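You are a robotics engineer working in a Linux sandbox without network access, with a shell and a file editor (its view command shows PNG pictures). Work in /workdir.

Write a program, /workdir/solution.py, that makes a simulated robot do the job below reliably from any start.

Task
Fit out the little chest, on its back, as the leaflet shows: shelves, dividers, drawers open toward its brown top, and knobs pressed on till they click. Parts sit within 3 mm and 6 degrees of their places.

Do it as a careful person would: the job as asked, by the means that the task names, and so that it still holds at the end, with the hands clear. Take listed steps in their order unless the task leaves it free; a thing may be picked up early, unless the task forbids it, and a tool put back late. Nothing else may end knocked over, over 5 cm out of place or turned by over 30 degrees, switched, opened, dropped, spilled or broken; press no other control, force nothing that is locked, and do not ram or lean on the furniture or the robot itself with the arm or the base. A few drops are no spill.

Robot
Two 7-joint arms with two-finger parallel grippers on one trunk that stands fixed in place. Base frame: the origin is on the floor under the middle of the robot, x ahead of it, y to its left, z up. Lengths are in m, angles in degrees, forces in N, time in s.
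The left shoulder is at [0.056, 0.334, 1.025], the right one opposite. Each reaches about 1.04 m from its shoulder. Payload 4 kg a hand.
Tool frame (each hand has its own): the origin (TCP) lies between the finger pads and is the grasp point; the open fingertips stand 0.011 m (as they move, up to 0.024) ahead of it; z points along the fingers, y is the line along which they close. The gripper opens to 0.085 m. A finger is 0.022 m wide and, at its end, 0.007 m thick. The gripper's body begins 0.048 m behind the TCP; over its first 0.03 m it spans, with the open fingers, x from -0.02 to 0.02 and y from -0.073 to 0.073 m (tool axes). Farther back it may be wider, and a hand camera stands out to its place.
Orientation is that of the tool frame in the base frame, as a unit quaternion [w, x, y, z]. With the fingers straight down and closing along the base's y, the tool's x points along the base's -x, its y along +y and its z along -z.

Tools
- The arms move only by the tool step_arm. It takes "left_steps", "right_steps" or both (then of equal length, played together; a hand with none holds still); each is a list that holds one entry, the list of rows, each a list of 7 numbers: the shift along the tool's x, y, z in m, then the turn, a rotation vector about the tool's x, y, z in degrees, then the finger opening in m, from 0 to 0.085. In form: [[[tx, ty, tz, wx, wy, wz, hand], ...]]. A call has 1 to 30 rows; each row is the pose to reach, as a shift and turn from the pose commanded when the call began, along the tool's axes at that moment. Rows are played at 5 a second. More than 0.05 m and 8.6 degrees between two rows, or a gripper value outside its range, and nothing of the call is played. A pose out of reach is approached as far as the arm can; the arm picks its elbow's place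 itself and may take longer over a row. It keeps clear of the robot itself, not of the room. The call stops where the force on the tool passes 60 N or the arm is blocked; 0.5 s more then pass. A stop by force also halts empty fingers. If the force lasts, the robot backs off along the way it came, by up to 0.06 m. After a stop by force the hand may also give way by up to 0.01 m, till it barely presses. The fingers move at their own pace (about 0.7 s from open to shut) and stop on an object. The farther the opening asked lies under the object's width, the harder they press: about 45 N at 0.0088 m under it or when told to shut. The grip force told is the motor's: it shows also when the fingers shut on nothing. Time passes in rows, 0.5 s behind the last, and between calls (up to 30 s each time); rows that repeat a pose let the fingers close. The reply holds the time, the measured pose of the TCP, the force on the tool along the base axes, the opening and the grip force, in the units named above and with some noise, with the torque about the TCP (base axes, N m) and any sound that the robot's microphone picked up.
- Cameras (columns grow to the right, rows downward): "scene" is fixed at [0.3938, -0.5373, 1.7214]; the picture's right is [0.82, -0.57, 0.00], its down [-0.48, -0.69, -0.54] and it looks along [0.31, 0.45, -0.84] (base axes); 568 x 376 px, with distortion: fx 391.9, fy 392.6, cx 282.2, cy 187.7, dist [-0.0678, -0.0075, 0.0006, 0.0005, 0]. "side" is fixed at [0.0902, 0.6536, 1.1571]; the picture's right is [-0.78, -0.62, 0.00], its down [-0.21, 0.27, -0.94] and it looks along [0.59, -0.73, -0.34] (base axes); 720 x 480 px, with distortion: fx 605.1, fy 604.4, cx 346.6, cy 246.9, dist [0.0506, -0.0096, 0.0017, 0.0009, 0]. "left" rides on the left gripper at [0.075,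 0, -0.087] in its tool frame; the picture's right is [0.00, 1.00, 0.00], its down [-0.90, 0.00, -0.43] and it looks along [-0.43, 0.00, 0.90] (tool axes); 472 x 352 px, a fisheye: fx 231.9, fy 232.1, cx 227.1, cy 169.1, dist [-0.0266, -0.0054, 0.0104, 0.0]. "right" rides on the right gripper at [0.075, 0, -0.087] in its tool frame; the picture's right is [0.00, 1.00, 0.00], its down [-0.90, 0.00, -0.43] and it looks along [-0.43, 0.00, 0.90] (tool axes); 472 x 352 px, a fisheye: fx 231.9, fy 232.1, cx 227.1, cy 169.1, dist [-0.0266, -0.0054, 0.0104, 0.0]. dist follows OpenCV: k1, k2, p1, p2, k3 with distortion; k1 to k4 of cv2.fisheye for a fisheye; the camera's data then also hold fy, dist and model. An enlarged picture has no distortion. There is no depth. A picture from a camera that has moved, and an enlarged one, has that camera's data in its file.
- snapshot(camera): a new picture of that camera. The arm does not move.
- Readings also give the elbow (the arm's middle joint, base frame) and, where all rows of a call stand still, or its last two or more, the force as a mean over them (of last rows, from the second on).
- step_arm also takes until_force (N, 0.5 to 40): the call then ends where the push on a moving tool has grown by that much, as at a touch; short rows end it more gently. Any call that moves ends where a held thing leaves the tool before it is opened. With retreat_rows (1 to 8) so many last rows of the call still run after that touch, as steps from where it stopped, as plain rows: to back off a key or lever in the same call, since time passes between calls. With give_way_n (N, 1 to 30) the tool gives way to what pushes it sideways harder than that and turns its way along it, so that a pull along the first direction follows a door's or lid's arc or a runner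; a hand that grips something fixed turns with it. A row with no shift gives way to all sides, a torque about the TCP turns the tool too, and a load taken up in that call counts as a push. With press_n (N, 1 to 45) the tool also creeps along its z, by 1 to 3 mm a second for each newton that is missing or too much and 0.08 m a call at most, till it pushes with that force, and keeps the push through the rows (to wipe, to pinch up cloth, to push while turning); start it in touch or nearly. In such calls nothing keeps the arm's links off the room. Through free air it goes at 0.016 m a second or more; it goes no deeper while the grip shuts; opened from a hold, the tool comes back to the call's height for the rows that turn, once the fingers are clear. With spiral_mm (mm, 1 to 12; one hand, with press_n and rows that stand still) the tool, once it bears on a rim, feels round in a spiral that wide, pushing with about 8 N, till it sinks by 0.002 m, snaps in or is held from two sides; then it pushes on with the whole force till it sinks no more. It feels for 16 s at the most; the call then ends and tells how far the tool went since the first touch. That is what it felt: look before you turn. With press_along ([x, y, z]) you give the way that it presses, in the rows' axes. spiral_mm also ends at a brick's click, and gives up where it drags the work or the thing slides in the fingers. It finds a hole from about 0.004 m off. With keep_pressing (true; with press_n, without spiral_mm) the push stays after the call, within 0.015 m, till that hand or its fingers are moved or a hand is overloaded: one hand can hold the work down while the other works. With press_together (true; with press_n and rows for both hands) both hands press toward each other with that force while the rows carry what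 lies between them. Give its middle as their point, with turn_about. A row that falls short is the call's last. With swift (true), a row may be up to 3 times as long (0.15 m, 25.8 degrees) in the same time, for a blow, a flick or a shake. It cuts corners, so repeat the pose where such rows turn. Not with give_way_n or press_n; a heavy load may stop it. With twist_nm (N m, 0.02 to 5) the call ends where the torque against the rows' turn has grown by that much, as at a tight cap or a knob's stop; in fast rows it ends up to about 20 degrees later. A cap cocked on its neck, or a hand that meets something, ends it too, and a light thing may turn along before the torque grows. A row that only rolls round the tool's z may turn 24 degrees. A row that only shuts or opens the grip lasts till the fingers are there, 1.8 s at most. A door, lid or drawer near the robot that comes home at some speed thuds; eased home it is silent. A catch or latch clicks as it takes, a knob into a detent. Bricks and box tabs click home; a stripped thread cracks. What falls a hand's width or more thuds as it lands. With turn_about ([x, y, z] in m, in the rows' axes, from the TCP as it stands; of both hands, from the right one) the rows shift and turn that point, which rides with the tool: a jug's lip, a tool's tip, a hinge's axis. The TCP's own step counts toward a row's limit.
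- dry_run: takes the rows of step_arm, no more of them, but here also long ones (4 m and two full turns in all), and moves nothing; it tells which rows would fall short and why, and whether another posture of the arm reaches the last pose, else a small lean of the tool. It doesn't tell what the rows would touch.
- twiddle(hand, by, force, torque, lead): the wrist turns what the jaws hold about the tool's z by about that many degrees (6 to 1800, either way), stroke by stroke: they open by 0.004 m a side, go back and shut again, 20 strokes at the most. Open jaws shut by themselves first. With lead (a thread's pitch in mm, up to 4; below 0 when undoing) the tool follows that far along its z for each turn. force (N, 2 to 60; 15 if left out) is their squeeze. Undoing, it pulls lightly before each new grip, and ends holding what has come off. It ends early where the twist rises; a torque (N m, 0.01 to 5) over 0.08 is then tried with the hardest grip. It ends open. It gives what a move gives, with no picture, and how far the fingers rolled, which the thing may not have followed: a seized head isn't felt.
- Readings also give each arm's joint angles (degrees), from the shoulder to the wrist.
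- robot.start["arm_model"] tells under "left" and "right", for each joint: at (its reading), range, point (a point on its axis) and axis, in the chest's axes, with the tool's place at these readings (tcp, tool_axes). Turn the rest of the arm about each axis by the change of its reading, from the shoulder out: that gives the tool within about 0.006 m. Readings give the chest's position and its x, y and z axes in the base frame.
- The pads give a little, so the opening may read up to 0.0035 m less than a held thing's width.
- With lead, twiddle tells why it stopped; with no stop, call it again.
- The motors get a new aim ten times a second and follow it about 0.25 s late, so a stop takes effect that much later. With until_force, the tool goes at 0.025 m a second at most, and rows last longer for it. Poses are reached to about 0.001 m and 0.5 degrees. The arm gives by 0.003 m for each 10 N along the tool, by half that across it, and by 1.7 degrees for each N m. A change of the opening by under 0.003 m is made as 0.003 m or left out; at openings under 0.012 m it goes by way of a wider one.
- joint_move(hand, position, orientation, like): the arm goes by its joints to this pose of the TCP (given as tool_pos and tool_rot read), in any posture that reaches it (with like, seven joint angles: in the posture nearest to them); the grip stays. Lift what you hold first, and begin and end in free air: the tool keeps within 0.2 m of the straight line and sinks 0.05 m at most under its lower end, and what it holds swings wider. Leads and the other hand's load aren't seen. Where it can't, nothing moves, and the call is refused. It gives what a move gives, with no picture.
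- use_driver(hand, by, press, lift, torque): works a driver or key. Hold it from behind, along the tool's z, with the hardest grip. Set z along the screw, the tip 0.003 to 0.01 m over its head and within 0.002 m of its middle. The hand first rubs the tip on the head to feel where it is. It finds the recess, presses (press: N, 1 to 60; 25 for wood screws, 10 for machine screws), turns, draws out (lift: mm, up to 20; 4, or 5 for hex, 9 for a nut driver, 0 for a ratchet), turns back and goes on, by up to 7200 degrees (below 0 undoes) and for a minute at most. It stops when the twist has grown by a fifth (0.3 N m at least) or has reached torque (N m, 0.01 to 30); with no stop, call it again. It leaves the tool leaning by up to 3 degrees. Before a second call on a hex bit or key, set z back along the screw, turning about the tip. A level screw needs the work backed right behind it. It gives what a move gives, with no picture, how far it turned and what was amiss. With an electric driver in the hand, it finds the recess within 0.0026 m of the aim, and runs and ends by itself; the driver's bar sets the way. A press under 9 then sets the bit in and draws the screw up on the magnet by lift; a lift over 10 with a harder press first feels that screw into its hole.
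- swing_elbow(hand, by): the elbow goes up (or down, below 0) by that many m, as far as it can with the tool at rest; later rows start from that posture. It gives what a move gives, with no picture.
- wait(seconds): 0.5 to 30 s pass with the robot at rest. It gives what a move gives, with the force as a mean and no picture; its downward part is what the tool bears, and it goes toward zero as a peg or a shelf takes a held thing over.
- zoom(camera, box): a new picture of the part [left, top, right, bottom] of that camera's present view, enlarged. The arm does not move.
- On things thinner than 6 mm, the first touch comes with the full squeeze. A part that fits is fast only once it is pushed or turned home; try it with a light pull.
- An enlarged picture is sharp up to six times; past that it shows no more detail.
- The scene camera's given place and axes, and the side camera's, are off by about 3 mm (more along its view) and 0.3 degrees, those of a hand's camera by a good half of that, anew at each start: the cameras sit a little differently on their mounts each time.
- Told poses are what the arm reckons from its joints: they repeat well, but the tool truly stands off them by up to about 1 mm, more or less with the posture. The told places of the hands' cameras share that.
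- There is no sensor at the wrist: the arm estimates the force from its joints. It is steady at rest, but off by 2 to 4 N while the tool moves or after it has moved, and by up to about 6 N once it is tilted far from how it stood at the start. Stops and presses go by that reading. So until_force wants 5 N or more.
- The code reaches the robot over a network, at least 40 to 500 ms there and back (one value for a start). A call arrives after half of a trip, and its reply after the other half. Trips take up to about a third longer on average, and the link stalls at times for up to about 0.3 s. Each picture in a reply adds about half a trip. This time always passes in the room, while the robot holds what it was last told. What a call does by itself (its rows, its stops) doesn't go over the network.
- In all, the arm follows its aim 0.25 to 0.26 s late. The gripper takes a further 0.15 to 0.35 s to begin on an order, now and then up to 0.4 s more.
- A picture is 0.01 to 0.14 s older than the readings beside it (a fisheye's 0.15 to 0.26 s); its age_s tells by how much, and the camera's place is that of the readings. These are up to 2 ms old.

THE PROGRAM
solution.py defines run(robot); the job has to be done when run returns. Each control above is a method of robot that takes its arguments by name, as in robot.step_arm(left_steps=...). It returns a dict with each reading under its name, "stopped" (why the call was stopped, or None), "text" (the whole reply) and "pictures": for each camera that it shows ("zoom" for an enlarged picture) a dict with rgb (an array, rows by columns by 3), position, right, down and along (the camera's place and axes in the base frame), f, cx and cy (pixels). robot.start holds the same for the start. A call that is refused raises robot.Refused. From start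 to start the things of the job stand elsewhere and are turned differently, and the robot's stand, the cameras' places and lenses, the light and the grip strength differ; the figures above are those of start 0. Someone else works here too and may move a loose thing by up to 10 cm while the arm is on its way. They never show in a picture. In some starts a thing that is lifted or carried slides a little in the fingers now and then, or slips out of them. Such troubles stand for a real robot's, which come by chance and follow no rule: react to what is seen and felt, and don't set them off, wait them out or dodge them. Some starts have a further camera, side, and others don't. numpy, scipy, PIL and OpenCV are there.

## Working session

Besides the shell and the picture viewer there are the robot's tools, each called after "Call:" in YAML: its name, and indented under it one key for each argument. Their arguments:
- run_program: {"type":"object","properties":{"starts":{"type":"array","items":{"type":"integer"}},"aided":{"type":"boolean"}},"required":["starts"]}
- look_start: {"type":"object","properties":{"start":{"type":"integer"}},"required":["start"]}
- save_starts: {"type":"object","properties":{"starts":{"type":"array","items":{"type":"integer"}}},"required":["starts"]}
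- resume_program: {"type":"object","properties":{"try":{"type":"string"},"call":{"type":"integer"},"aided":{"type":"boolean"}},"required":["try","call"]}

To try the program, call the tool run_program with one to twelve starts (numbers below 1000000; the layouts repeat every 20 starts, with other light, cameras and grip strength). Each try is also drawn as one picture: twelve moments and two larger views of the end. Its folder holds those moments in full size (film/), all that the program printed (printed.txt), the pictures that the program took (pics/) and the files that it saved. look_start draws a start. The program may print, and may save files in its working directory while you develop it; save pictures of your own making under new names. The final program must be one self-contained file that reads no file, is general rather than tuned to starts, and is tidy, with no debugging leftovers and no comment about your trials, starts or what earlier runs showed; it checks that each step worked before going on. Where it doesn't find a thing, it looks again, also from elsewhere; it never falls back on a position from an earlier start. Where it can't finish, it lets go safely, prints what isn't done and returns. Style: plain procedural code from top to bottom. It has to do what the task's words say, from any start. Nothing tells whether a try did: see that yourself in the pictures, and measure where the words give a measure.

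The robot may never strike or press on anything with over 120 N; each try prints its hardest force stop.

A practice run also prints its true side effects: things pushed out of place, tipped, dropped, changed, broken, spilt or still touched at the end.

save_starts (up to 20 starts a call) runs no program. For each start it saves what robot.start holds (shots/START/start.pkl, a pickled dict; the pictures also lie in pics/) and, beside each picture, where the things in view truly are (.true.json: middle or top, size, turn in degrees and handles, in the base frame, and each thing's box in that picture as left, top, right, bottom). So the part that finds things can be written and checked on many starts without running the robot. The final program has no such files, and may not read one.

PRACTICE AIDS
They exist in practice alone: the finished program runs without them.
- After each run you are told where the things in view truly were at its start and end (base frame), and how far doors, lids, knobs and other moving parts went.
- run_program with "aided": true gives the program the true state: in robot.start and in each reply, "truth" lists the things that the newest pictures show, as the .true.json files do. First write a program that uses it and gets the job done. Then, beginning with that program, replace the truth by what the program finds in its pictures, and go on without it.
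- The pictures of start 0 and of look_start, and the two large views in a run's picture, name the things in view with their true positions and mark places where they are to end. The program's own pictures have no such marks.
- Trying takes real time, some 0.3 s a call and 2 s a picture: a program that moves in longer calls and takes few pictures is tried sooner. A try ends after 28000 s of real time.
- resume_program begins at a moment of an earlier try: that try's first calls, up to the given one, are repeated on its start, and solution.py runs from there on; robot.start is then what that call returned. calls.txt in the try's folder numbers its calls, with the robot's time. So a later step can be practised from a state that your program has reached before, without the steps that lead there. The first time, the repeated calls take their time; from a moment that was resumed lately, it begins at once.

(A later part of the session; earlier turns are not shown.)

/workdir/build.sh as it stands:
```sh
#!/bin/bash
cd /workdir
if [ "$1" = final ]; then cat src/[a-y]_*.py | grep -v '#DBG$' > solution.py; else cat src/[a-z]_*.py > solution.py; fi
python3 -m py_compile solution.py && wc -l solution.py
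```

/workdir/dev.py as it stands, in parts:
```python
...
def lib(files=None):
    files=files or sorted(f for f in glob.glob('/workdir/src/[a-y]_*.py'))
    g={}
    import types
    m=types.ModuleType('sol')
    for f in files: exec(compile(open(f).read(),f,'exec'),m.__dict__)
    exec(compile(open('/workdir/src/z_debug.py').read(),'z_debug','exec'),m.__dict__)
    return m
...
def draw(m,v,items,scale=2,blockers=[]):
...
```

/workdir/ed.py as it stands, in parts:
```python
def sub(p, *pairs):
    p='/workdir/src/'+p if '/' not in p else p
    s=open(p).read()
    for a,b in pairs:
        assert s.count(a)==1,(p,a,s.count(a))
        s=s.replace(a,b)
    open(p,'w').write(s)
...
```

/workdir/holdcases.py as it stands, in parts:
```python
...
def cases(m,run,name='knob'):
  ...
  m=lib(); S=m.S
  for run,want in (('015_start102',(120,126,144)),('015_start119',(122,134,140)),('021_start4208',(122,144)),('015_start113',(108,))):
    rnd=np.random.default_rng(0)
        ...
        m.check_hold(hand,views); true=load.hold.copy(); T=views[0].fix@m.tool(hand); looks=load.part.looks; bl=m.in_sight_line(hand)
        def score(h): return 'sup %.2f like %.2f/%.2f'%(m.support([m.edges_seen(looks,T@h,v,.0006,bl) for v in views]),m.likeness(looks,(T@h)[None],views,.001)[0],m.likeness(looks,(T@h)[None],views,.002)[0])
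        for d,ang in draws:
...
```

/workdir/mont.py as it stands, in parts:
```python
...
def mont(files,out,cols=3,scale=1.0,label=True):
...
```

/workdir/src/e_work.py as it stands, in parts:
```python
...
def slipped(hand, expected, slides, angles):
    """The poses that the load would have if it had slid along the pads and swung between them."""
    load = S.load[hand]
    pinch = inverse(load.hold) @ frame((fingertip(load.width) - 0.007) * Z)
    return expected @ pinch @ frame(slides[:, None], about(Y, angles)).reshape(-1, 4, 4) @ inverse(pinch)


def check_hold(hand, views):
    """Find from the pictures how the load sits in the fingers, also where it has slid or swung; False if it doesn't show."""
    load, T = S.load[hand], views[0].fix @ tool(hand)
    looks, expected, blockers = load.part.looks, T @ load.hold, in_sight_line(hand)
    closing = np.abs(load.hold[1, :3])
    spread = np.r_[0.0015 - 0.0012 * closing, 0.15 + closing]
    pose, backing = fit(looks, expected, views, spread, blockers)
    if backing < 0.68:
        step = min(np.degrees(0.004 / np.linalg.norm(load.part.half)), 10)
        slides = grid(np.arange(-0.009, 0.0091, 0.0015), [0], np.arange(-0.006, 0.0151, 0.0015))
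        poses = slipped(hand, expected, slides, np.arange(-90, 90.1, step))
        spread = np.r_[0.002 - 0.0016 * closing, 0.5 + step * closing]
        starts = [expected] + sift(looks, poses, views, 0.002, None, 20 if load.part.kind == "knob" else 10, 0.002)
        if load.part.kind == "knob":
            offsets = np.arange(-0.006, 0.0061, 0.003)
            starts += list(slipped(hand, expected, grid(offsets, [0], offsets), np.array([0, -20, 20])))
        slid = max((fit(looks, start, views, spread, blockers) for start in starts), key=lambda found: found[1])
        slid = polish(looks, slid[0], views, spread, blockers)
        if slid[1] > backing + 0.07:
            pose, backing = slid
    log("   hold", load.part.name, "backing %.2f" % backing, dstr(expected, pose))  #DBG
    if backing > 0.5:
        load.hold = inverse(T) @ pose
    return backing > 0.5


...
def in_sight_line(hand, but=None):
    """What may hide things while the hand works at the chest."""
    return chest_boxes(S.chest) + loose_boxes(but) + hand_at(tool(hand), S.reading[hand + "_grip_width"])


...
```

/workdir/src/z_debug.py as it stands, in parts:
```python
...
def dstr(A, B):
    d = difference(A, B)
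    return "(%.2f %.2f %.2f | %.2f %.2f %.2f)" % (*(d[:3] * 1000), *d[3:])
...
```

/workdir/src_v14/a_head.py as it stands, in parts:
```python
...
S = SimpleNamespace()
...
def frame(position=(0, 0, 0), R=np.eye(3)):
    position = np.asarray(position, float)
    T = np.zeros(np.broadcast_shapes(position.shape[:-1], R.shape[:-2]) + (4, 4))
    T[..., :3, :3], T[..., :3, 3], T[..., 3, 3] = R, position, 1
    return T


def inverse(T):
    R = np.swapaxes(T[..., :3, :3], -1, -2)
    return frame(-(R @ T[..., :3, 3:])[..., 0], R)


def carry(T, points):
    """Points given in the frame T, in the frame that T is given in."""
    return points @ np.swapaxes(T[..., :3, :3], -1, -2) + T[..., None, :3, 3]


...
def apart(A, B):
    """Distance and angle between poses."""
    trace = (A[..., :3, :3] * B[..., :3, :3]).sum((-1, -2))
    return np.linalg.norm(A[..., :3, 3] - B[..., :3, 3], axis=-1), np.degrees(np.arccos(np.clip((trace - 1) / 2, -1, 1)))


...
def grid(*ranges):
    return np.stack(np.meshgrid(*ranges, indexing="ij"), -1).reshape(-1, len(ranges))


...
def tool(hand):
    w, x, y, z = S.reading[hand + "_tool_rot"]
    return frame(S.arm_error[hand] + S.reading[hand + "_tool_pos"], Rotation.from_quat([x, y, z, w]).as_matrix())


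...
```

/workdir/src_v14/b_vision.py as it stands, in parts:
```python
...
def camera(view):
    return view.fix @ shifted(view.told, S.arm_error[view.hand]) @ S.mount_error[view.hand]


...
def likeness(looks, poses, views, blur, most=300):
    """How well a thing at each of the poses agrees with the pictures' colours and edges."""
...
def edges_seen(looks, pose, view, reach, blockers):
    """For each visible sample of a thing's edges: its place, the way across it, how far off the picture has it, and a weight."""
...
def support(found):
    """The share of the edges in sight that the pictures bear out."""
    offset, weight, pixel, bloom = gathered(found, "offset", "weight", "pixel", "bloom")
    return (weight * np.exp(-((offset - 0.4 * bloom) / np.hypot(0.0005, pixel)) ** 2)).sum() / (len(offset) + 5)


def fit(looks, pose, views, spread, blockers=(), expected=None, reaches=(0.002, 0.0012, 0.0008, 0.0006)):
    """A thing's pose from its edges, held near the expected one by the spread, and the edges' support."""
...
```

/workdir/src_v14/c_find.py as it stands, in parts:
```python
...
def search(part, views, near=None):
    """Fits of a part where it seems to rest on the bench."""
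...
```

```bash
cd /workdir && cat > holdview.py <<'EOF'
from holdcases import *
m=lib(); S=m.S; ims=[]
for run,want in (('015_start103',(120,108)),('015_start119',(140,))):
    for last,hand,load,views in cases(m,run):
        if last not in want: continue
        T=views[0].fix@m.tool(hand); looks=load.part.looks; bl=m.in_sight_line(hand); closing=np.abs(load.hold[1,:3])
        first,b=m.fit(looks,T@load.hold,views,np.r_[0.0015-0.0012*closing,0.15+closing],bl); exp=T@load.hold
        m.check_hold(hand,views); got=T@load.hold
        for p in (first,got):
            E=[m.edges_seen(looks,p,v,.0006,bl) for v in views]
            print(run,last,m.dstr(exp,p),'sup %.2f'%m.support(E),[(len(e.offset),round(m.support([e]),2)) for e in E],'like %.2f'%m.likeness(looks,p[None],views,.001)[0])
            for v in views:
                L=m.carry(m.inverse(m.camera(v)),first[None,:3,3])[0]; c=(L[:2]/L[2]*v.f+v.centre)*3
                im=draw(m,v,[(looks,p)],3,bl); im=cv2.copyMakeBorder(im,200,200,200,200,0); x,y=c.astype(int)+200
                ims.append(im[y-170:y+170,x-170:x+170])
mont(ims,'v/a.png',4)
EOF
OMP_NUM_THREADS=1 python3 holdview.py
```

```text
015_start103 108 (3.18 0.73 -0.86 | 0.02 0.59 0.00) sup 0.65 [(56, np.float64(0.7)), (62, np.float64(0.56))] like 0.33
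015_start103 108 (3.18 0.73 -0.86 | 0.02 0.59 0.00) sup 0.65 [(56, np.float64(0.7)), (62, np.float64(0.56))] like 0.33
015_start103 120 (-1.83 0.64 0.20 | -0.00 0.80 -0.00) sup 0.49 [(57, np.float64(0.7)), (61, np.float64(0.26))] like 0.17
015_start103 120 (-7.20 0.74 6.92 | 0.21 -13.63 0.02) sup 0.58 [(58, np.float64(0.61)), (70, np.float64(0.51))] like 0.24
015_start119 140 (1.02 -0.06 0.16 | -0.00 1.17 0.00) sup 0.73 [(59, np.float64(0.7)), (19, np.float64(0.65))] like -0.19
015_start119 140 (1.02 -0.06 0.16 | -0.00 1.17 0.00) sup 0.73 [(59, np.float64(0.7)), (19, np.float64(0.65))] like -0.19
```

View /workdir/v/a.png

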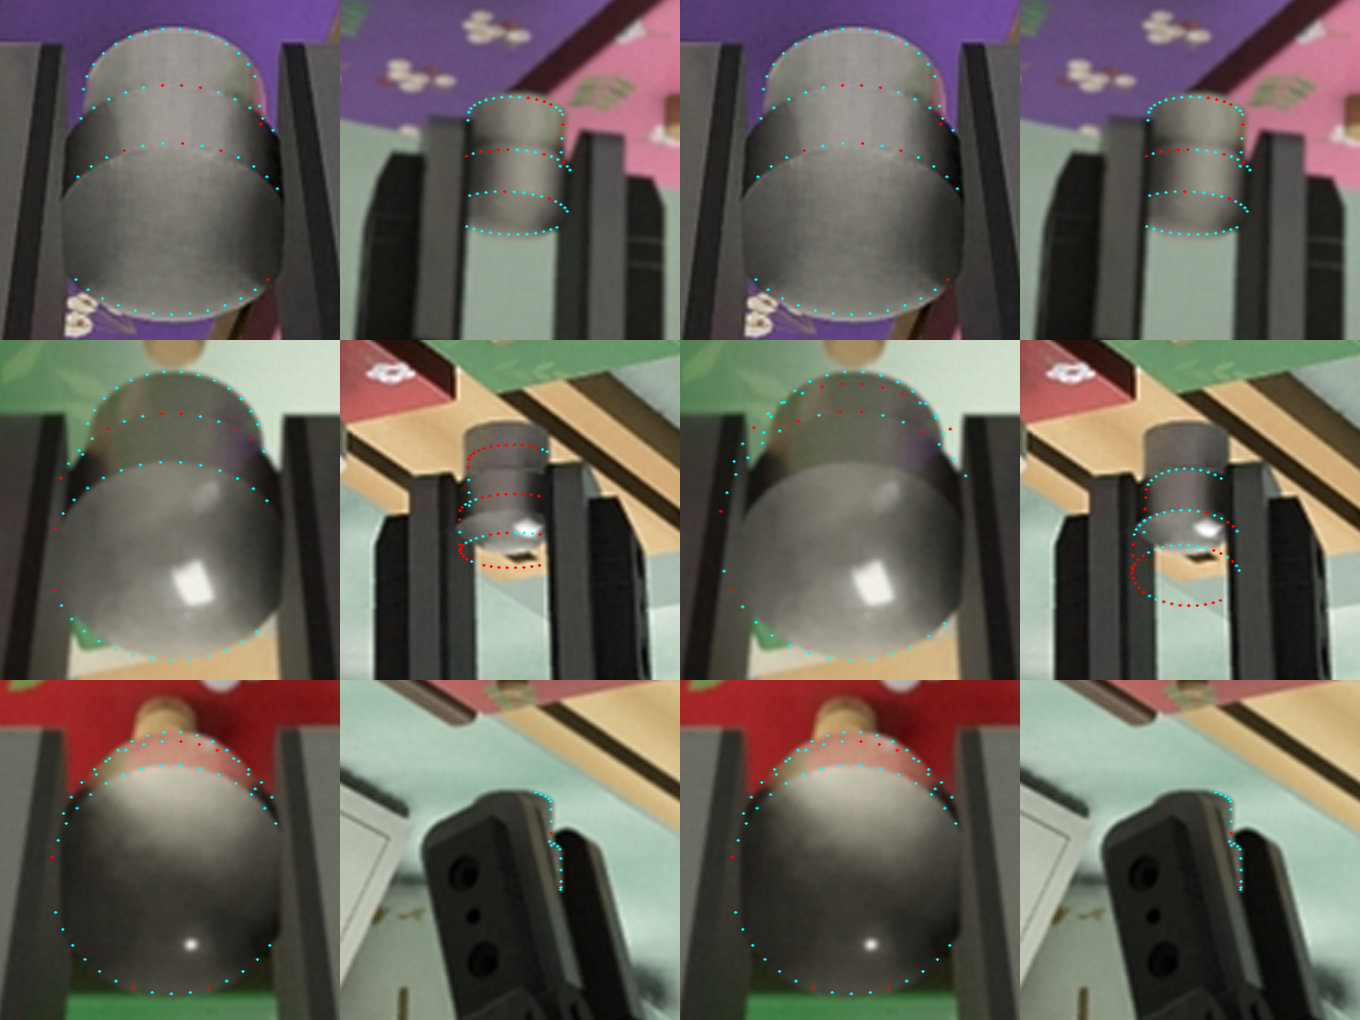

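```bash
cd /workdir && grep -n "hold knob" -B3 -A9 runs/015_start103/log.txt | sed -n '/view 119/,/view 121/p' | cut -c1-190; cat > holdview2.py <<'EOF'
from holdcases import *
m=lib(); S=m.S; ims=[]
for run,want in (('015_start103',(120,)),):
    for last,hand,load,views in cases(m,run):
        if last not in want: continue
        print([m.dstr(S.chest,v.fix@S.chest) for v in views])
        T=views[0].fix@m.tool(hand); looks=load.part.looks; bl=m.in_sight_line(hand); closing=np.abs(load.hold[1,:3]); exp=T@load.hold
        spread=np.r_[0.002-0.0016*closing,0.5+10*closing]; o=np.arange(-.006,.0061,.003)
        F=[m.fit(looks,s,views,spread,bl) for s in m.slipped(hand,exp,m.grid(o,[0],o),np.array([0,-20,20]))]
        F.sort(key=lambda f:-f[1])
        for p,b in F[:8]: print(m.dstr(exp,p),'%.2f'%b,[round(float(m.support([m.edges_seen(looks,p,v,.0006,bl)])),2) for v in views])
        for d in ((0,0,-.003),(.001,0,-.004),(-.003,0,-.003)):
            p,b=m.fit(looks,exp@m.frame(d),views,spread,bl); print(d,m.dstr(exp,p),'%.2f'%b,[round(float(m.support([m.edges_seen(looks,p,v,.0006,bl)])),2) for v in views])
            for v in views:
                L=m.carry(m.inverse(m.camera(v)),exp[None,:3,3])[0]; c=(L[:2]/L[2]*v.f+v.centre)*3
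                im=draw(m,v,[(looks,p)],3,bl); im=cv2.copyMakeBorder(im,200,200,200,200,0); x,y=c.astype(int)+200
                ims.append(im[y-170:y+170,x-170:x+170])
        ims.append(cv2.resize(draw(m,views[1],[(S.chest_looks,S.chest)],2,bl),(680,680))[:340,:340]); ims.append(cv2.resize(draw(m,views[1],[(S.chest_looks,S.chest)],2,bl),(680,680))[:340,340:])
mont(ims,'v/a.png',4)
EOF
OMP_NUM_THREADS=1 python3 holdview2.py
```

```text
['(-0.15 1.77 0.63 | 0.01 0.01 -0.06)', '(-0.39 0.19 -0.56 | -0.01 0.04 -0.04)']
(-7.05 0.80 6.71 | 0.03 -13.44 -0.00) 0.58 [0.62, 0.5]
(-3.55 0.30 -3.14 | -0.15 0.92 -0.00) 0.58 [0.34, 0.74]
(1.02 0.62 -4.58 | -0.09 1.19 -0.00) 0.58 [0.64, 0.48]
(1.10 0.60 -4.62 | -0.12 1.07 -0.00) 0.58 [0.63, 0.49]
(-3.75 0.26 -2.98 | -0.13 0.42 0.00) 0.58 [0.35, 0.72]
(0.73 0.09 -4.54 | 0.25 -0.61 0.00) 0.57 [0.45, 0.64]
(2.97 -0.62 -5.13 | -0.18 -2.83 -0.00) 0.57 [0.44, 0.64]
(-7.49 0.67 7.19 | 0.17 -14.72 0.03) 0.56 [0.58, 0.5]
(0, 0, -0.003) (1.02 0.62 -4.58 | -0.09 1.19 -0.00) 0.58 [0.64, 0.48]
(0.001, 0, -0.004) (1.04 0.63 -4.57 | -0.10 1.18 -0.00) 0.57 [0.63, 0.48]
(-0.003, 0, -0.003) (-3.55 0.30 -3.14 | -0.15 0.92 -0.00) 0.58 [0.34, 0.74]
```

View /workdir/v/a.png

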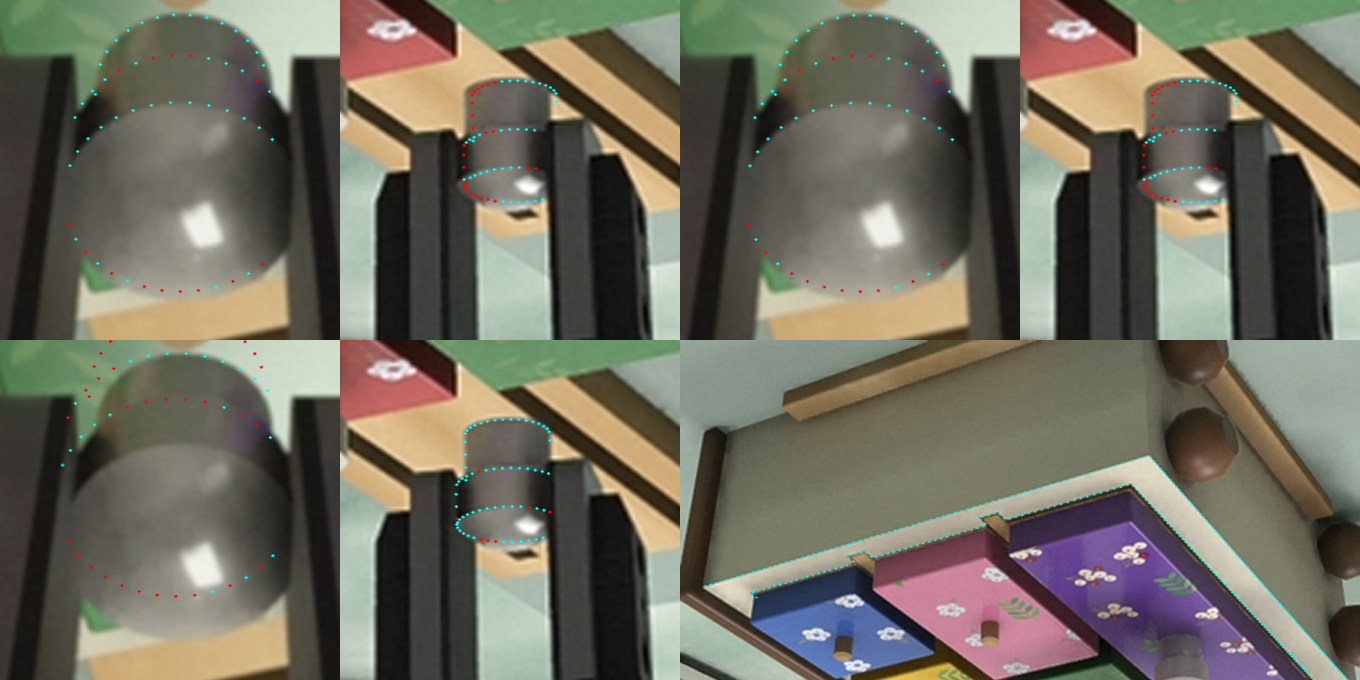

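```bash
cd /workdir && python3 - <<'EOF'
from ed import *
sub('e_work.py',('''        slid = max((fit(looks, start, views, spread, blockers) for start in starts), key=lambda found: found[1])
''','''        fits = [fit(looks, start, views, spread, blockers) for start in starts]
        slid = max(fits, key=lambda found: found[1] - 5 * apart(found[0], expected)[0])
'''))
EOF
OMP_NUM_THREADS=1 timeout 575 python3 holdtest3.py knob 1
```

```text
none 72 good 46 near 64 refused 0 cpu 1.1
   100/122:kno,1,2.2,1 100/128:kno,1,2.2,1 103/108:kno,1,3.4,1 103/120:kno,1,4.7,1 108/115:kno,1,2.4,1 108/121:kno,1,2.6,1 114/118:kno,1,2.2,1 118/116:kno,1,2.6,1
slide 72 good 69 near 69 refused 0 cpu 3.1
   103/120:kno,1,3.9,0 119/122:kno,1,6.3,0 119/140:kno,1,3.2,0
turn 72 good 70 near 71 refused 0 cpu 2.9
   119/140:kno,1,3.1,0
```

```bash
cd /workdir && OMP_NUM_THREADS=1 timeout 575 python3 holdtest3.py 'shelf|divider|red|yellow|blue|green|pink|purple' 3
```

```text
none 95 good 72 near 90 refused 0 cpu 0.1
   102/55:red,1,14.9,3 102/86:gre,1,7.4,0 108/83:gre,1,2.3,0 118/55:red,1,2.9,0 119/24:she,1,2.2,0
slide 95 good 92 near 94 refused 0 cpu 0.5
   108/16:she,1,2.6,0
turn 95 good 90 near 90 refused 0 cpu 1.0
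   102/40:div,1,15.8,1 109/48:div,1,16.8,1 111/32:div,1,15.3,1 114/32:div,1,17.0,1 118/40:div,1,16.5,1
```

```bash
cd /workdir && cp -r src src_v15 && ./build.sh && grep -n "^DROP" solution.py
```

```text
2245 solution.py
2232:DROP = 0
```

Call:
run_program:
  starts: [4223,4225,4227,4228,4229,4230,4231,4232,4234,4238]

```text
start 4223: the program ran to its end; ended at 810 s after 500 calls; force stops 0; side effects: none; picture: runs/022_start4223/film.png
truly, at the start (base frame, m): chest shelf middle [0.665, 0.195, 0.794], turned -90.0 degrees; chest shelf middle [0.715, 0.195, 0.794], turned -90.0 degrees; chest divider middle [0.59, 0.185, 0.797], turned -90.0 degrees; chest divider middle [0.59, 0.14, 0.797], turned -90.0 degrees; chest divider middle [0.59, 0.095, 0.797], turned -90.0 degrees; red little drawer middle [0.463, -0.432, 0.803], turned 100.0 degrees; yellow little drawer middle [0.441, 0.179, 0.803], turned -84.0 degrees; blue little drawer middle [0.615, -0.22, 0.803], turned 0.0 degrees; green little drawer middle [0.646, -0.465, 0.803], turned 12.0 degrees; pink little drawer middle [0.52, -0.235, 0.803], turned -90.0 degrees; purple little drawer middle [0.72, -0.306, 0.803], turned -116.0 degrees; drawer knob middle [0.553, -0.329, 0.778], turned -15.0 degrees; drawer knob middle [0.466, -0.331, 0.778], turned -113.0 degrees; drawer knob middle [0.463, 0.105, 0.778], turned 3.0 degrees; drawer knob middle [0.629, 0.248, 0.778], turned 64.0 degrees; drawer knob middle [0.622, 0.291, 0.778], turned -13.0 degrees
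truly, at the end (base frame, m): chest shelf middle [0.556, -0.05, 0.806], turned -90.0 degrees; chest shelf middle [0.605, -0.05, 0.806], turned -90.0 degrees; chest divider middle [0.629, -0.078, 0.803], turned -90.0 degrees; chest divider middle [0.629, -0.022, 0.803], turned -90.0 degrees; chest divider middle [0.58, -0.051, 0.803], turned -90.0 degrees; red little drawer middle [0.629, 0.006, 0.815], turned -90.0 degrees; yellow little drawer middle [0.629, -0.049, 0.815], turned -90.0 degrees; blue little drawer middle [0.629, -0.106, 0.815], turned -90.0 degrees; green little drawer middle [0.58, -0.009, 0.815], turned -90.0 degrees; pink little drawer middle [0.58, -0.092, 0.815], turned -90.0 degrees; purple little drawer middle [0.532, -0.05, 0.815], turned -90.0 degrees; drawer knob middle [0.629, 0.006, 0.851], turned -60.0 degrees; drawer knob middle [0.532, -0.05, 0.851], turned -11.0 degrees; drawer knob middle [0.58, -0.092, 0.851], turned -92.0 degrees; drawer knob middle [0.629, -0.049, 0.851], turned -73.0 degrees; drawer knob middle [0.629, -0.106, 0.851], turned 26.0 degrees
The chest is fitted out.

start 4225: the program ran to its end; ended at 1038 s after 590 calls; force stops 0; side effects: none; picture: runs/022_start4225/film.png
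truly, at the start (base frame, m): chest shelf middle [0.715, 0.295, 0.794], turned -90.0 degrees; chest shelf middle [0.765, 0.295, 0.794], turned -90.0 degrees; chest divider middle [0.64, 0.285, 0.797], turned -90.0 degrees; chest divider middle [0.64, 0.24, 0.797], turned -90.0 degrees; chest divider middle [0.64, 0.195, 0.797], turned -90.0 degrees; red little drawer middle [0.695, -0.212, 0.803], turned 12.0 degrees; yellow little drawer middle [0.521, 0.446, 0.803], turned -173.0 degrees; blue little drawer middle [0.489, -0.335, 0.803], turned 0.0 degrees; green little drawer middle [0.586, -0.438, 0.781], turned 5.0 degrees; pink little drawer middle [0.57, -0.135, 0.803], turned -90.0 degrees; purple little drawer middle [0.762, 0.049, 0.803], turned -89.0 degrees; drawer knob middle [0.517, -0.258, 0.778], turned 48.0 degrees; drawer knob middle [0.666, -0.326, 0.778], turned 177.0 degrees; drawer knob middle [0.726, 0.177, 0.778], turned 69.0 degrees; drawer knob middle [0.648, 0.321, 0.778], turned -140.0 degrees; drawer knob middle [0.59, 0.192, 0.778], turned 60.0 degrees
truly, at the end (base frame, m): chest shelf middle [0.606, 0.05, 0.806], turned -90.0 degrees; chest shelf middle [0.655, 0.05, 0.806], turned -90.0 degrees; chest divider middle [0.679, 0.022, 0.803], turned -90.0 degrees; chest divider middle [0.679, 0.078, 0.803], turned -90.0 degrees; chest divider middle [0.63, 0.05, 0.803], turned -90.0 degrees; red little drawer middle [0.68, 0.106, 0.815], turned -90.0 degrees; yellow little drawer middle [0.68, 0.05, 0.815], turned -90.0 degrees; blue little drawer middle [0.68, -0.006, 0.815], turned -90.0 degrees; green little drawer middle [0.631, 0.092, 0.815], turned -90.0 degrees; pink little drawer middle [0.631, 0.008, 0.815], turned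 -90.0 degrees; purple little drawer middle [0.582, 0.051, 0.815], turned -90.0 degrees; drawer knob middle [0.582, 0.051, 0.851], turned 138.0 degrees; drawer knob middle [0.631, 0.008, 0.851], turned -80.0 degrees; drawer knob middle [0.631, 0.092, 0.851], turned -146.0 degrees; drawer knob middle [0.68, -0.006, 0.851], turned -22.0 degrees; drawer knob middle [0.68, 0.106, 0.851], turned 171.0 degrees
The chest is fitted out.

start 4227: the program ran to its end; ended at 1105 s after 625 calls; force stops 0; side effects: none; picture: runs/022_start4227/film.png
truly, at the start (base frame, m): chest shelf middle [0.765, 0.345, 0.794], turned -90.0 degrees; chest shelf middle [0.815, 0.345, 0.794], turned -90.0 degrees; chest divider middle [0.69, 0.335, 0.797], turned -90.0 degrees; chest divider middle [0.69, 0.29, 0.797], turned -90.0 degrees; chest divider middle [0.69, 0.245, 0.797], turned -90.0 degrees; red little drawer middle [0.541, -0.209, 0.803], turned 32.0 degrees; yellow little drawer middle [0.615, 0.469, 0.803], turned 91.0 degrees; blue little drawer middle [0.715, -0.07, 0.803], turned 0.0 degrees; green little drawer middle [0.697, -0.328, 0.802], turned -49.0 degrees; pink little drawer middle [0.62, -0.085, 0.803], turned -90.0 degrees; purple little drawer middle [0.915, -0.055, 0.799], turned -175.0 degrees; drawer knob middle [0.602, -0.205, 0.778], turned 147.0 degrees; drawer knob middle [0.616, -0.311, 0.778], turned 124.0 degrees; drawer knob middle [0.809, 0.226, 0.778], turned -32.0 degrees; drawer knob middle [0.56, 0.46, 0.778], turned 28.0 degrees; drawer knob middle [0.576, 0.335, 0.778], turned 8.0 degrees
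truly, at the end (base frame, m): chest shelf middle [0.656, 0.1, 0.806], turned 90.0 degrees; chest shelf middle [0.705, 0.1, 0.806], turned 90.0 degrees; chest divider middle [0.729, 0.072, 0.803], turned -90.0 degrees; chest divider middle [0.729, 0.128, 0.803], turned -90.0 degrees; chest divider middle [0.68, 0.1, 0.803], turned -90.0 degrees; red little drawer middle [0.729, 0.156, 0.815], turned -90.0 degrees; yellow little drawer middle [0.729, 0.1, 0.815], turned -90.0 degrees; blue little drawer middle [0.73, 0.044, 0.815], turned -90.0 degrees; green little drawer middle [0.68, 0.142, 0.815], turned -90.0 degrees; pink little drawer middle [0.681, 0.058, 0.815], turned -90.0 degrees; purple little drawer middle [0.631, 0.1, 0.815], turned -90.0 degrees; drawer knob middle [0.681, 0.058, 0.851], turned -79.0 degrees; drawer knob middle [0.631, 0.1, 0.851], turned -176.0 degrees; drawer knob middle [0.73, 0.044, 0.851], turned -49.0 degrees; drawer knob middle [0.729, 0.1, 0.851], turned 117.0 degrees; drawer knob middle [0.729, 0.156, 0.851], turned -7.0 degrees
The chest is fitted out.

start 4228: the program ran to its end; ended at 927 s after 516 calls; force stops 0; side effects: none; picture: runs/022_start4228/film.png
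truly, at the start (base frame, m): chest shelf middle [0.715, 0.345, 0.794], turned -90.0 degrees; chest shelf middle [0.765, 0.345, 0.794], turned -90.0 degrees; chest divider middle [0.64, 0.335, 0.797], turned -90.0 degrees; chest divider middle [0.64, 0.29, 0.797], turned -90.0 degrees; chest divider middle [0.64, 0.245, 0.797], turned -90.0 degrees; red little drawer middle [0.691, -0.242, 0.803], turned 118.0 degrees; yellow little drawer middle [0.641, 0.465, 0.803], turned -94.0 degrees; blue little drawer middle [0.665, -0.07, 0.803], turned 0.0 degrees; green little drawer middle [0.604, -0.356, 0.794], turned 8.0 degrees; pink little drawer middle [0.57, -0.085, 0.803], turned -90.0 degrees; purple little drawer middle [0.826, -0.141, 0.801], turned 169.0 degrees; drawer knob middle [0.575, -0.277, 0.778], turned -150.0 degrees; drawer knob middle [0.611, -0.191, 0.778], turned -3.0 degrees; drawer knob middle [0.601, 0.374, 0.778], turned 17.0 degrees; drawer knob middle [0.505, 0.3, 0.778], turned 55.0 degrees; drawer knob middle [0.592, 0.266, 0.778], turned -65.0 degrees
truly, at the end (base frame, m): chest shelf middle [0.605, 0.1, 0.806], turned 90.0 degrees; chest shelf middle [0.655, 0.1, 0.806], turned 90.0 degrees; chest divider middle [0.679, 0.073, 0.803], turned -90.0 degrees; chest divider middle [0.63, 0.1, 0.803], turned -90.0 degrees; chest divider middle [0.679, 0.129, 0.803], turned -90.0 degrees; red little drawer middle [0.679, 0.157, 0.815], turned -90.0 degrees; yellow little drawer middle [0.68, 0.101, 0.815], turned -90.0 degrees; blue little drawer middle [0.68, 0.045, 0.815], turned -90.0 degrees; green little drawer middle [0.631, 0.142, 0.815], turned -90.0 degrees; pink little drawer middle [0.631, 0.059, 0.815], turned -90.0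 degrees; purple little drawer middle [0.581, 0.1, 0.815], turned -90.0 degrees; drawer knob middle [0.581, 0.1, 0.851], turned -57.0 degrees; drawer knob middle [0.631, 0.059, 0.851], turned 82.0 degrees; drawer knob middle [0.68, 0.045, 0.851], turned 104.0 degrees; drawer knob middle [0.679, 0.157, 0.851], turned 114.0 degrees; drawer knob middle [0.68, 0.101, 0.851], turned -20.0 degrees
The chest is fitted out.

start 4229: the program ran to its end; ended at 830 s after 501 calls; force stops 0; side effects: none; picture: runs/022_start4229/film.png
truly, at the start (base frame, m): chest shelf middle [0.765, 0.195, 0.794], turned -90.0 degrees; chest shelf middle [0.815, 0.195, 0.794], turned -90.0 degrees; chest divider middle [0.69, 0.185, 0.797], turned -90.0 degrees; chest divider middle [0.69, 0.14, 0.797], turned -90.0 degrees; chest divider middle [0.69, 0.095, 0.797], turned -90.0 degrees; red little drawer middle [0.566, -0.452, 0.803], turned 58.0 degrees; yellow little drawer middle [0.544, 0.178, 0.803], turned -170.0 degrees; blue little drawer middle [0.715, -0.22, 0.803], turned 0.0 degrees; green little drawer middle [0.555, -0.342, 0.803], turned 79.0 degrees; pink little drawer middle [0.62, -0.235, 0.803], turned -90.0 degrees; purple little drawer middle [0.862, -0.318, 0.802], turned 139.0 degrees; drawer knob middle [0.729, -0.356, 0.778], turned 37.0 degrees; drawer knob middle [0.669, -0.382, 0.778], turned -64.0 degrees; drawer knob middle [0.729, 0.307, 0.778], turned 81.0 degrees; drawer knob middle [0.65, 0.337, 0.778], turned -123.0 degrees; drawer knob middle [0.711, 0.247, 0.778], turned 77.0 degrees
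truly, at the end (base frame, m): chest shelf middle [0.656, -0.051, 0.806], turned -90.0 degrees; chest shelf middle [0.705, -0.051, 0.806], turned -90.0 degrees; chest divider middle [0.73, -0.078, 0.803], turned -90.0 degrees; chest divider middle [0.729, -0.022, 0.803], turned -90.0 degrees; chest divider middle [0.681, -0.05, 0.803], turned -90.0 degrees; red little drawer middle [0.73, 0.006, 0.815], turned -90.0 degrees; yellow little drawer middle [0.729, -0.05, 0.815], turned -90.0 degrees; blue little drawer middle [0.729, -0.105, 0.815], turned -90.0 degrees; green little drawer middle [0.681, -0.008, 0.815], turned -90.0 degrees; pink little drawer middle [0.681, -0.091, 0.815], turned -90.0 degrees; purple little drawer middle [0.631, -0.049, 0.815], turned -90.0 degrees; drawer knob middle [0.681, -0.091, 0.851], turned -24.0 degrees; drawer knob middle [0.631, -0.049, 0.851], turned 45.0 degrees; drawer knob middle [0.729, -0.105, 0.851], turned 126.0 degrees; drawer knob middle [0.729, -0.05, 0.851], turned -77.0 degrees; drawer knob middle [0.73, 0.006, 0.851], turned 77.0 degrees
The chest is fitted out.

start 4230: the program ran to its end; ended at 1128 s after 602 calls; force stops 0; side effects: none; picture: runs/022_start4230/film.png
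truly, at the start (base frame, m): chest shelf middle [0.715, 0.295, 0.794], turned -90.0 degrees; chest shelf middle [0.765, 0.295, 0.794], turned -90.0 degrees; chest divider middle [0.64, 0.285, 0.797], turned -90.0 degrees; chest divider middle [0.64, 0.24, 0.797], turned -90.0 degrees; chest divider middle [0.64, 0.195, 0.797], turned -90.0 degrees; red little drawer middle [0.693, -0.426, 0.781], turned 37.0 degrees; yellow little drawer middle [0.524, 0.427, 0.803], turned 8.0 degrees; blue little drawer middle [0.672, -0.211, 0.803], turned -146.0 degrees; green little drawer middle [0.665, -0.3, 0.803], turned 0.0 degrees; pink little drawer middle [0.57, -0.135, 0.803], turned -90.0 degrees; purple little drawer middle [0.821, -0.165, 0.801], turned 19.0 degrees; drawer knob middle [0.51, -0.218, 0.778], turned -22.0 degrees; drawer knob middle [0.537, -0.363, 0.778], turned -1.0 degrees; drawer knob middle [0.496, 0.312, 0.778], turned 106.0 degrees; drawer knob middle [0.658, 0.437, 0.778], turned -171.0 degrees; drawer knob middle [0.475, 0.201, 0.778], turned 140.0 degrees
truly, at the end (base frame, m): chest shelf middle [0.606, 0.05, 0.806], turned -90.0 degrees; chest shelf middle [0.655, 0.05, 0.806], turned -90.0 degrees; chest divider middle [0.679, 0.022, 0.803], turned -90.0 degrees; chest divider middle [0.679, 0.078, 0.803], turned -90.0 degrees; chest divider middle [0.631, 0.05, 0.803], turned -90.0 degrees; red little drawer middle [0.68, 0.106, 0.815], turned -90.0 degrees; yellow little drawer middle [0.679, 0.05, 0.815], turned -90.0 degrees; blue little drawer middle [0.68, -0.006, 0.815], turned -90.0 degrees; green little drawer middle [0.63, 0.093, 0.815], turned -90.0 degrees; pink little drawer middle [0.631, 0.009, 0.815], turned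 -90.0 degrees; purple little drawer middle [0.582, 0.051, 0.815], turned -90.0 degrees; drawer knob middle [0.631, 0.009, 0.851], turned 67.0 degrees; drawer knob middle [0.582, 0.051, 0.851], turned 112.0 degrees; drawer knob middle [0.63, 0.093, 0.851], turned 167.0 degrees; drawer knob middle [0.68, -0.006, 0.851], turned -157.0 degrees; drawer knob middle [0.68, 0.106, 0.851], turned -139.0 degrees
The chest is fitted out.

start 4231: the program ran to its end; ended at 889 s after 551 calls; force stops 0; side effects: none; picture: runs/022_start4231/film.png
truly, at the start (base frame, m): chest shelf middle [0.765, 0.295, 0.794], turned -90.0 degrees; chest shelf middle [0.815, 0.295, 0.794], turned -90.0 degrees; chest divider middle [0.69, 0.285, 0.797], turned -90.0 degrees; chest divider middle [0.69, 0.24, 0.797], turned -90.0 degrees; chest divider middle [0.69, 0.195, 0.797], turned -90.0 degrees; red little drawer middle [0.623, -0.389, 0.8], turned 103.0 degrees; yellow little drawer middle [0.538, 0.194, 0.803], turned -131.0 degrees; blue little drawer middle [0.715, -0.12, 0.803], turned 0.0 degrees; green little drawer middle [0.594, -0.266, 0.803], turned -114.0 degrees; pink little drawer middle [0.719, -0.207, 0.803], turned 100.0 degrees; purple little drawer middle [0.857, -0.142, 0.802], turned 156.0 degrees; drawer knob middle [0.791, -0.319, 0.778], turned -89.0 degrees; drawer knob middle [0.839, -0.303, 0.778], turned 53.0 degrees; drawer knob middle [0.621, 0.298, 0.778], turned -59.0 degrees; drawer knob middle [0.534, 0.421, 0.778], turned -15.0 degrees; drawer knob middle [0.72, 0.343, 0.778], turned 36.0 degrees
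truly, at the end (base frame, m): chest shelf middle [0.656, 0.05, 0.806], turned -90.0 degrees; chest shelf middle [0.705, 0.049, 0.806], turned -90.0 degrees; chest divider middle [0.729, 0.022, 0.803], turned -90.0 degrees; chest divider middle [0.729, 0.078, 0.803], turned -90.0 degrees; chest divider middle [0.68, 0.05, 0.803], turned -90.0 degrees; red little drawer middle [0.729, 0.106, 0.815], turned -90.0 degrees; yellow little drawer middle [0.729, 0.05, 0.815], turned -90.0 degrees; blue little drawer middle [0.729, -0.005, 0.815], turned -90.0 degrees; green little drawer middle [0.681, 0.092, 0.815], turned -90.0 degrees; pink little drawer middle [0.68, 0.009, 0.815], turned -90.0 degrees; purple little drawer middle [0.631, 0.051, 0.815], turned -90.0 degrees; drawer knob middle [0.631, 0.051, 0.851], turned -1.0 degrees; drawer knob middle [0.68, 0.009, 0.851], turned 143.0 degrees; drawer knob middle [0.729, 0.106, 0.851], turned -20.0 degrees; drawer knob middle [0.729, -0.005, 0.851], turned 73.0 degrees; drawer knob middle [0.729, 0.05, 0.851], turned 39.0 degrees
The chest is fitted out.

start 4232: the program ran to its end; ended at 1090 s after 595 calls; force stops 0; side effects: none; picture: runs/022_start4232/film.png
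truly, at the start (base frame, m): chest shelf middle [0.715, 0.245, 0.794], turned -90.0 degrees; chest shelf middle [0.765, 0.245, 0.794], turned -90.0 degrees; chest divider middle [0.64, 0.235, 0.797], turned -90.0 degrees; chest divider middle [0.64, 0.19, 0.797], turned -90.0 degrees; chest divider middle [0.64, 0.145, 0.797], turned -90.0 degrees; red little drawer middle [0.495, -0.264, 0.803], turned -155.0 degrees; yellow little drawer middle [0.593, 0.389, 0.803], turned 37.0 degrees; blue little drawer middle [0.483, -0.349, 0.803], turned -49.0 degrees; green little drawer middle [0.582, -0.392, 0.803], turned 44.0 degrees; pink little drawer middle [0.57, -0.185, 0.803], turned -90.0 degrees; purple little drawer middle [0.779, -0.197, 0.803], turned -64.0 degrees; drawer knob middle [0.699, -0.431, 0.769], turned 8.0 degrees; drawer knob middle [0.767, -0.339, 0.778], turned -176.0 degrees; drawer knob middle [0.486, 0.218, 0.778], turned -161.0 degrees; drawer knob middle [0.49, 0.363, 0.778], turned -40.0 degrees; drawer knob middle [0.591, 0.335, 0.778], turned 87.0 degrees
truly, at the end (base frame, m): chest shelf middle [0.606, 0.0, 0.806], turned -90.0 degrees; chest shelf middle [0.655, 0.0, 0.806], turned -90.0 degrees; chest divider middle [0.68, -0.028, 0.803], turned -90.0 degrees; chest divider middle [0.679, 0.029, 0.803], turned -90.0 degrees; chest divider middle [0.63, 0.0, 0.803], turned -90.0 degrees; red little drawer middle [0.68, 0.057, 0.815], turned -90.0 degrees; yellow little drawer middle [0.68, 0.001, 0.815], turned -90.0 degrees; blue little drawer middle [0.68, -0.055, 0.815], turned -90.0 degrees; green little drawer middle [0.63, 0.042, 0.815], turned -90.0 degrees; pink little drawer middle [0.631, -0.042, 0.815], turned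 -90.0 degrees; purple little drawer middle [0.582, 0.001, 0.815], turned -90.0 degrees; drawer knob middle [0.68, 0.001, 0.851], turned 57.0 degrees; drawer knob middle [0.582, 0.001, 0.851], turned -67.0 degrees; drawer knob middle [0.68, -0.055, 0.851], turned 74.0 degrees; drawer knob middle [0.68, 0.057, 0.851], turned 22.0 degrees; drawer knob middle [0.631, -0.042, 0.851], turned -32.0 degrees
The chest is fitted out.

start 4234: the program ran to its end; ended at 1045 s after 552 calls; force stops 0; side effects: none; picture: runs/022_start4234/film.png
truly, at the start (base frame, m): chest shelf middle [0.715, 0.345, 0.794], turned -90.0 degrees; chest shelf middle [0.765, 0.345, 0.794], turned -90.0 degrees; chest divider middle [0.64, 0.335, 0.797], turned -90.0 degrees; chest divider middle [0.64, 0.29, 0.797], turned -90.0 degrees; chest divider middle [0.64, 0.245, 0.797], turned -90.0 degrees; red little drawer middle [0.518, -0.216, 0.803], turned 165.0 degrees; yellow little drawer middle [0.653, 0.482, 0.803], turned -87.0 degrees; blue little drawer middle [0.665, -0.07, 0.803], turned 0.0 degrees; green little drawer middle [0.599, -0.302, 0.803], turned -57.0 degrees; pink little drawer middle [0.57, -0.085, 0.803], turned -90.0 degrees; purple little drawer middle [0.841, -0.103, 0.794], turned 90.0 degrees; drawer knob middle [0.556, -0.378, 0.769], turned -111.0 degrees; drawer knob middle [0.737, -0.198, 0.778], turned -81.0 degrees; drawer knob middle [0.492, 0.287, 0.778], turned -40.0 degrees; drawer knob middle [0.633, 0.362, 0.778], turned 102.0 degrees; drawer knob middle [0.51, 0.489, 0.778], turned -60.0 degrees
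truly, at the end (base frame, m): chest shelf middle [0.606, 0.1, 0.806], turned 90.0 degrees; chest shelf middle [0.655, 0.1, 0.806], turned 90.0 degrees; chest divider middle [0.679, 0.072, 0.803], turned -90.0 degrees; chest divider middle [0.63, 0.1, 0.803], turned -90.0 degrees; chest divider middle [0.679, 0.128, 0.803], turned -90.0 degrees; red little drawer middle [0.68, 0.156, 0.815], turned -90.0 degrees; yellow little drawer middle [0.679, 0.101, 0.815], turned -90.0 degrees; blue little drawer middle [0.679, 0.044, 0.815], turned -90.0 degrees; green little drawer middle [0.631, 0.142, 0.815], turned -90.0 degrees; pink little drawer middle [0.631, 0.059, 0.815], turned -90.0 degrees; purple little drawer middle [0.581, 0.101, 0.815], turned -90.0 degrees; drawer knob middle [0.581, 0.101, 0.851], turned -8.0 degrees; drawer knob middle [0.631, 0.059, 0.851], turned 10.0 degrees; drawer knob middle [0.679, 0.101, 0.851], turned 5.0 degrees; drawer knob middle [0.679, 0.044, 0.851], turned 58.0 degrees; drawer knob middle [0.631, 0.142, 0.851], turned -14.0 degrees
The chest is fitted out.

start 4238: the program ran to its end; ended at 991 s after 515 calls; force stops 0; side effects: none; picture: runs/022_start4238/film.png
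truly, at the start (base frame, m): chest shelf middle [0.765, 0.245, 0.794], turned -90.0 degrees; chest shelf middle [0.815, 0.245, 0.794], turned -90.0 degrees; chest divider middle [0.69, 0.235, 0.797], turned -90.0 degrees; chest divider middle [0.69, 0.19, 0.797], turned -90.0 degrees; chest divider middle [0.69, 0.145, 0.797], turned -90.0 degrees; red little drawer middle [0.715, -0.26, 0.803], turned 90.0 degrees; yellow little drawer middle [0.57, 0.189, 0.803], turned -93.0 degrees; blue little drawer middle [0.535, -0.272, 0.803], turned 155.0 degrees; green little drawer middle [0.649, -0.443, 0.8], turned 125.0 degrees; pink little drawer middle [0.62, -0.185, 0.803], turned -90.0 degrees; purple little drawer middle [0.846, -0.253, 0.803], turned 149.0 degrees; drawer knob middle [0.798, -0.368, 0.778], turned 167.0 degrees; drawer knob middle [0.691, -0.327, 0.778], turned -107.0 degrees; drawer knob middle [0.622, 0.362, 0.778], turned 153.0 degrees; drawer knob middle [0.565, 0.344, 0.778], turned 66.0 degrees; drawer knob middle [0.523, 0.226, 0.778], turned 54.0 degrees
truly, at the end (base frame, m): chest shelf middle [0.656, 0.0, 0.806], turned -90.0 degrees; chest shelf middle [0.705, -0.001, 0.806], turned -90.0 degrees; chest divider middle [0.729, -0.028, 0.803], turned -90.0 degrees; chest divider middle [0.729, 0.028, 0.803], turned -90.0 degrees; chest divider middle [0.68, 0.0, 0.803], turned -90.0 degrees; red little drawer middle [0.729, 0.056, 0.815], turned -90.0 degrees; yellow little drawer middle [0.729, 0.001, 0.815], turned -89.0 degrees; blue little drawer middle [0.729, -0.056, 0.815], turned -90.0 degrees; green little drawer middle [0.68, 0.042, 0.815], turned -90.0 degrees; pink little drawer middle [0.681, -0.042, 0.815],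 turned -90.0 degrees; purple little drawer middle [0.631, 0.001, 0.815], turned -90.0 degrees; drawer knob middle [0.681, -0.042, 0.851], turned 128.0 degrees; drawer knob middle [0.631, 0.001, 0.851], turned -1.0 degrees; drawer knob middle [0.729, -0.056, 0.851], turned 78.0 degrees; drawer knob middle [0.729, 0.056, 0.851], turned 20.0 degrees; drawer knob middle [0.68, 0.042, 0.851], turned 139.0 degrees
The chest is fitted out.
```

```bash
cd /workdir && for d in runs/022_*; do echo "== $(basename $d) jobs $(grep -c ' JOB ' $d/log.txt) stage $(grep -c 'STAGE' $d/log.txt) pass $(grep -c 'PASS' $d/log.txt) lost $(grep -c LOST $d/log.txt) shove $(grep -c SHOVE $d/log.txt) pecks $(grep -c peck $d/log.txt) hunts $(grep -c '] hunt' $d/log.txt) clicks $(grep -ci 'click' $d/log.txt)"; python3 - $d/log.txt <<'EOF'
import re,sys,numpy as np
for l in open(sys.argv[1]):
    x=re.search(r'(hold|take) (\w+) backing ([\d.]+) (?:moved )?\(([^|]*)\|([^)]*)\)',l)
    if x:
        d=np.linalg.norm(np.array(x.group(4).split(),float)); a=np.abs(np.array(x.group(5).split(),float)).max()
        if float(x.group(3))<.58 or (x.group(1)=='hold' and (d>3 or a>4)): print('   ',l.strip()[:110])
    if 'LOST' in l or 'SHOVE' in l: print('   ',l.strip()[:100])
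EOF
done
```

```text
== 022_start4223 jobs 17 stage 0 pass 0 lost 0 shove 0 pecks 20 hunts 0 clicks 0
    [411  667.1 c141.7] take knob backing 0.57 moved (0.01 0.18 -0.26 | 0.02 -0.01 5.47) flat True
    [434  704.0 c145.5] take knob backing 0.56 moved (-0.06 -0.13 -0.62 | -0.02 -0.04 -4.13) flat True
== 022_start4225 jobs 20 stage 3 pass 0 lost 0 shove 0 pecks 21 hunts 0 clicks 0
== 022_start4227 jobs 23 stage 1 pass 0 lost 1 shove 0 pecks 21 hunts 2 clicks 0
    [ 99  229.3 c120.7] LOST divider [0.692 0.245 0.802]
    [240  436.4 c135.0] take yellow backing 0.01 moved (4.35 -0.12 -0.41 | 0.15 -0.04 -1.34) flat True
    [275  505.3 c149.5]    hold yellow backing 0.67 (-0.56 -0.30 -7.24 | 0.32 -2.34 -0.26)
    [317  577.3 c153.9]    hold blue backing 0.78 (2.23 1.73 -1.20 | 0.10 -0.68 -0.12)
== 022_start4228 jobs 17 stage 0 pass 0 lost 0 shove 0 pecks 25 hunts 0 clicks 0
== 022_start4229 jobs 17 stage 0 pass 0 lost 0 shove 0 pecks 22 hunts 0 clicks 0
    [ 53  140.9 c127.8]    hold shelf backing 0.86 (0.97 0.54 -7.78 | -0.57 0.01 0.00)
    [194  329.4 c144.8]    hold red backing 0.74 (0.22 3.73 -1.72 | -0.54 -0.09 0.03)
    [230  398.8 c149.2]    hold yellow backing 0.78 (0.48 0.04 -4.14 | 1.02 -0.24 -0.03)
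== 022_start4230 jobs 21 stage 3 pass 0 lost 0 shove 0 pecks 34 hunts 0 clicks 0
    [227  457.2 c141.0] take red backing 0.18 moved (-1.37 -5.37 -0.79 | -0.20 0.04 -0.94) flat True
    [279  536.9 c147.0]    hold yellow backing 0.77 (-0.89 0.96 -4.29 | 0.17 -0.09 0.02)
    [357  676.8 c153.8]    hold green backing 0.78 (-0.79 0.26 -3.07 | 0.23 1.59 0.00)
    [511  968.3 c183.3] take knob backing 0.56 moved (0.25 0.58 -0.50 | 0.06 0.00 -5.33) flat True
== 022_start4231 jobs 18 stage 1 pass 0 lost 0 shove 0 pecks 21 hunts 0 clicks 0
    [381  613.8 c164.8]    hold purple backing 0.80 (-2.39 -0.90 2.36 | 0.12 -1.05 0.34)
== 022_start4232 jobs 20 stage 2 pass 0 lost 0 shove 0 pecks 20 hunts 1 clicks 0
    [159  289.4 c118.5]    hold divider backing 0.79 (-0.78 -0.69 -5.15 | 0.02 0.01 0.96)
    [310  538.3 c130.2]    hold green backing 0.81 (-4.20 0.33 -3.22 | 0.35 3.47 -0.02)
    [456  810.1 c155.0] take knob backing 0.06 moved (-3.22 -0.67 -0.79 | -0.06 -0.01 -0.91) flat True
    [512  919.4 c166.0] take knob backing 0.57 moved (0.95 -0.52 -0.28 | 0.23 -0.02 0.00) flat True
    [520  936.8 c167.9]    hold knob backing 0.77 (-6.24 -1.48 3.64 | 0.11 -2.11 -0.00)
    [580 1056.2 c197.2]    hold knob backing 0.67 (-0.53 1.58 -0.56 | -0.10 4.31 0.03)
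== 022_start4234 jobs 18 stage 1 pass 0 lost 0 shove 0 pecks 22 hunts 0 clicks 0
    [446  845.8 c169.5] take knob backing 0.53 moved (0.41 0.18 -0.41 | 0.03 -0.04 5.38) flat True
== 022_start4238 jobs 17 stage 0 pass 0 lost 0 shove 0 pecks 23 hunts 0 clicks 0
    [ 77  193.2 c104.3]    hold shelf backing 0.85 (-0.38 0.28 -4.11 | 0.68 0.16 0.05)
    [272  537.1 c121.1]    hold blue backing 0.82 (0.41 -1.71 -7.09 | 2.43 -0.18 0.28)
```

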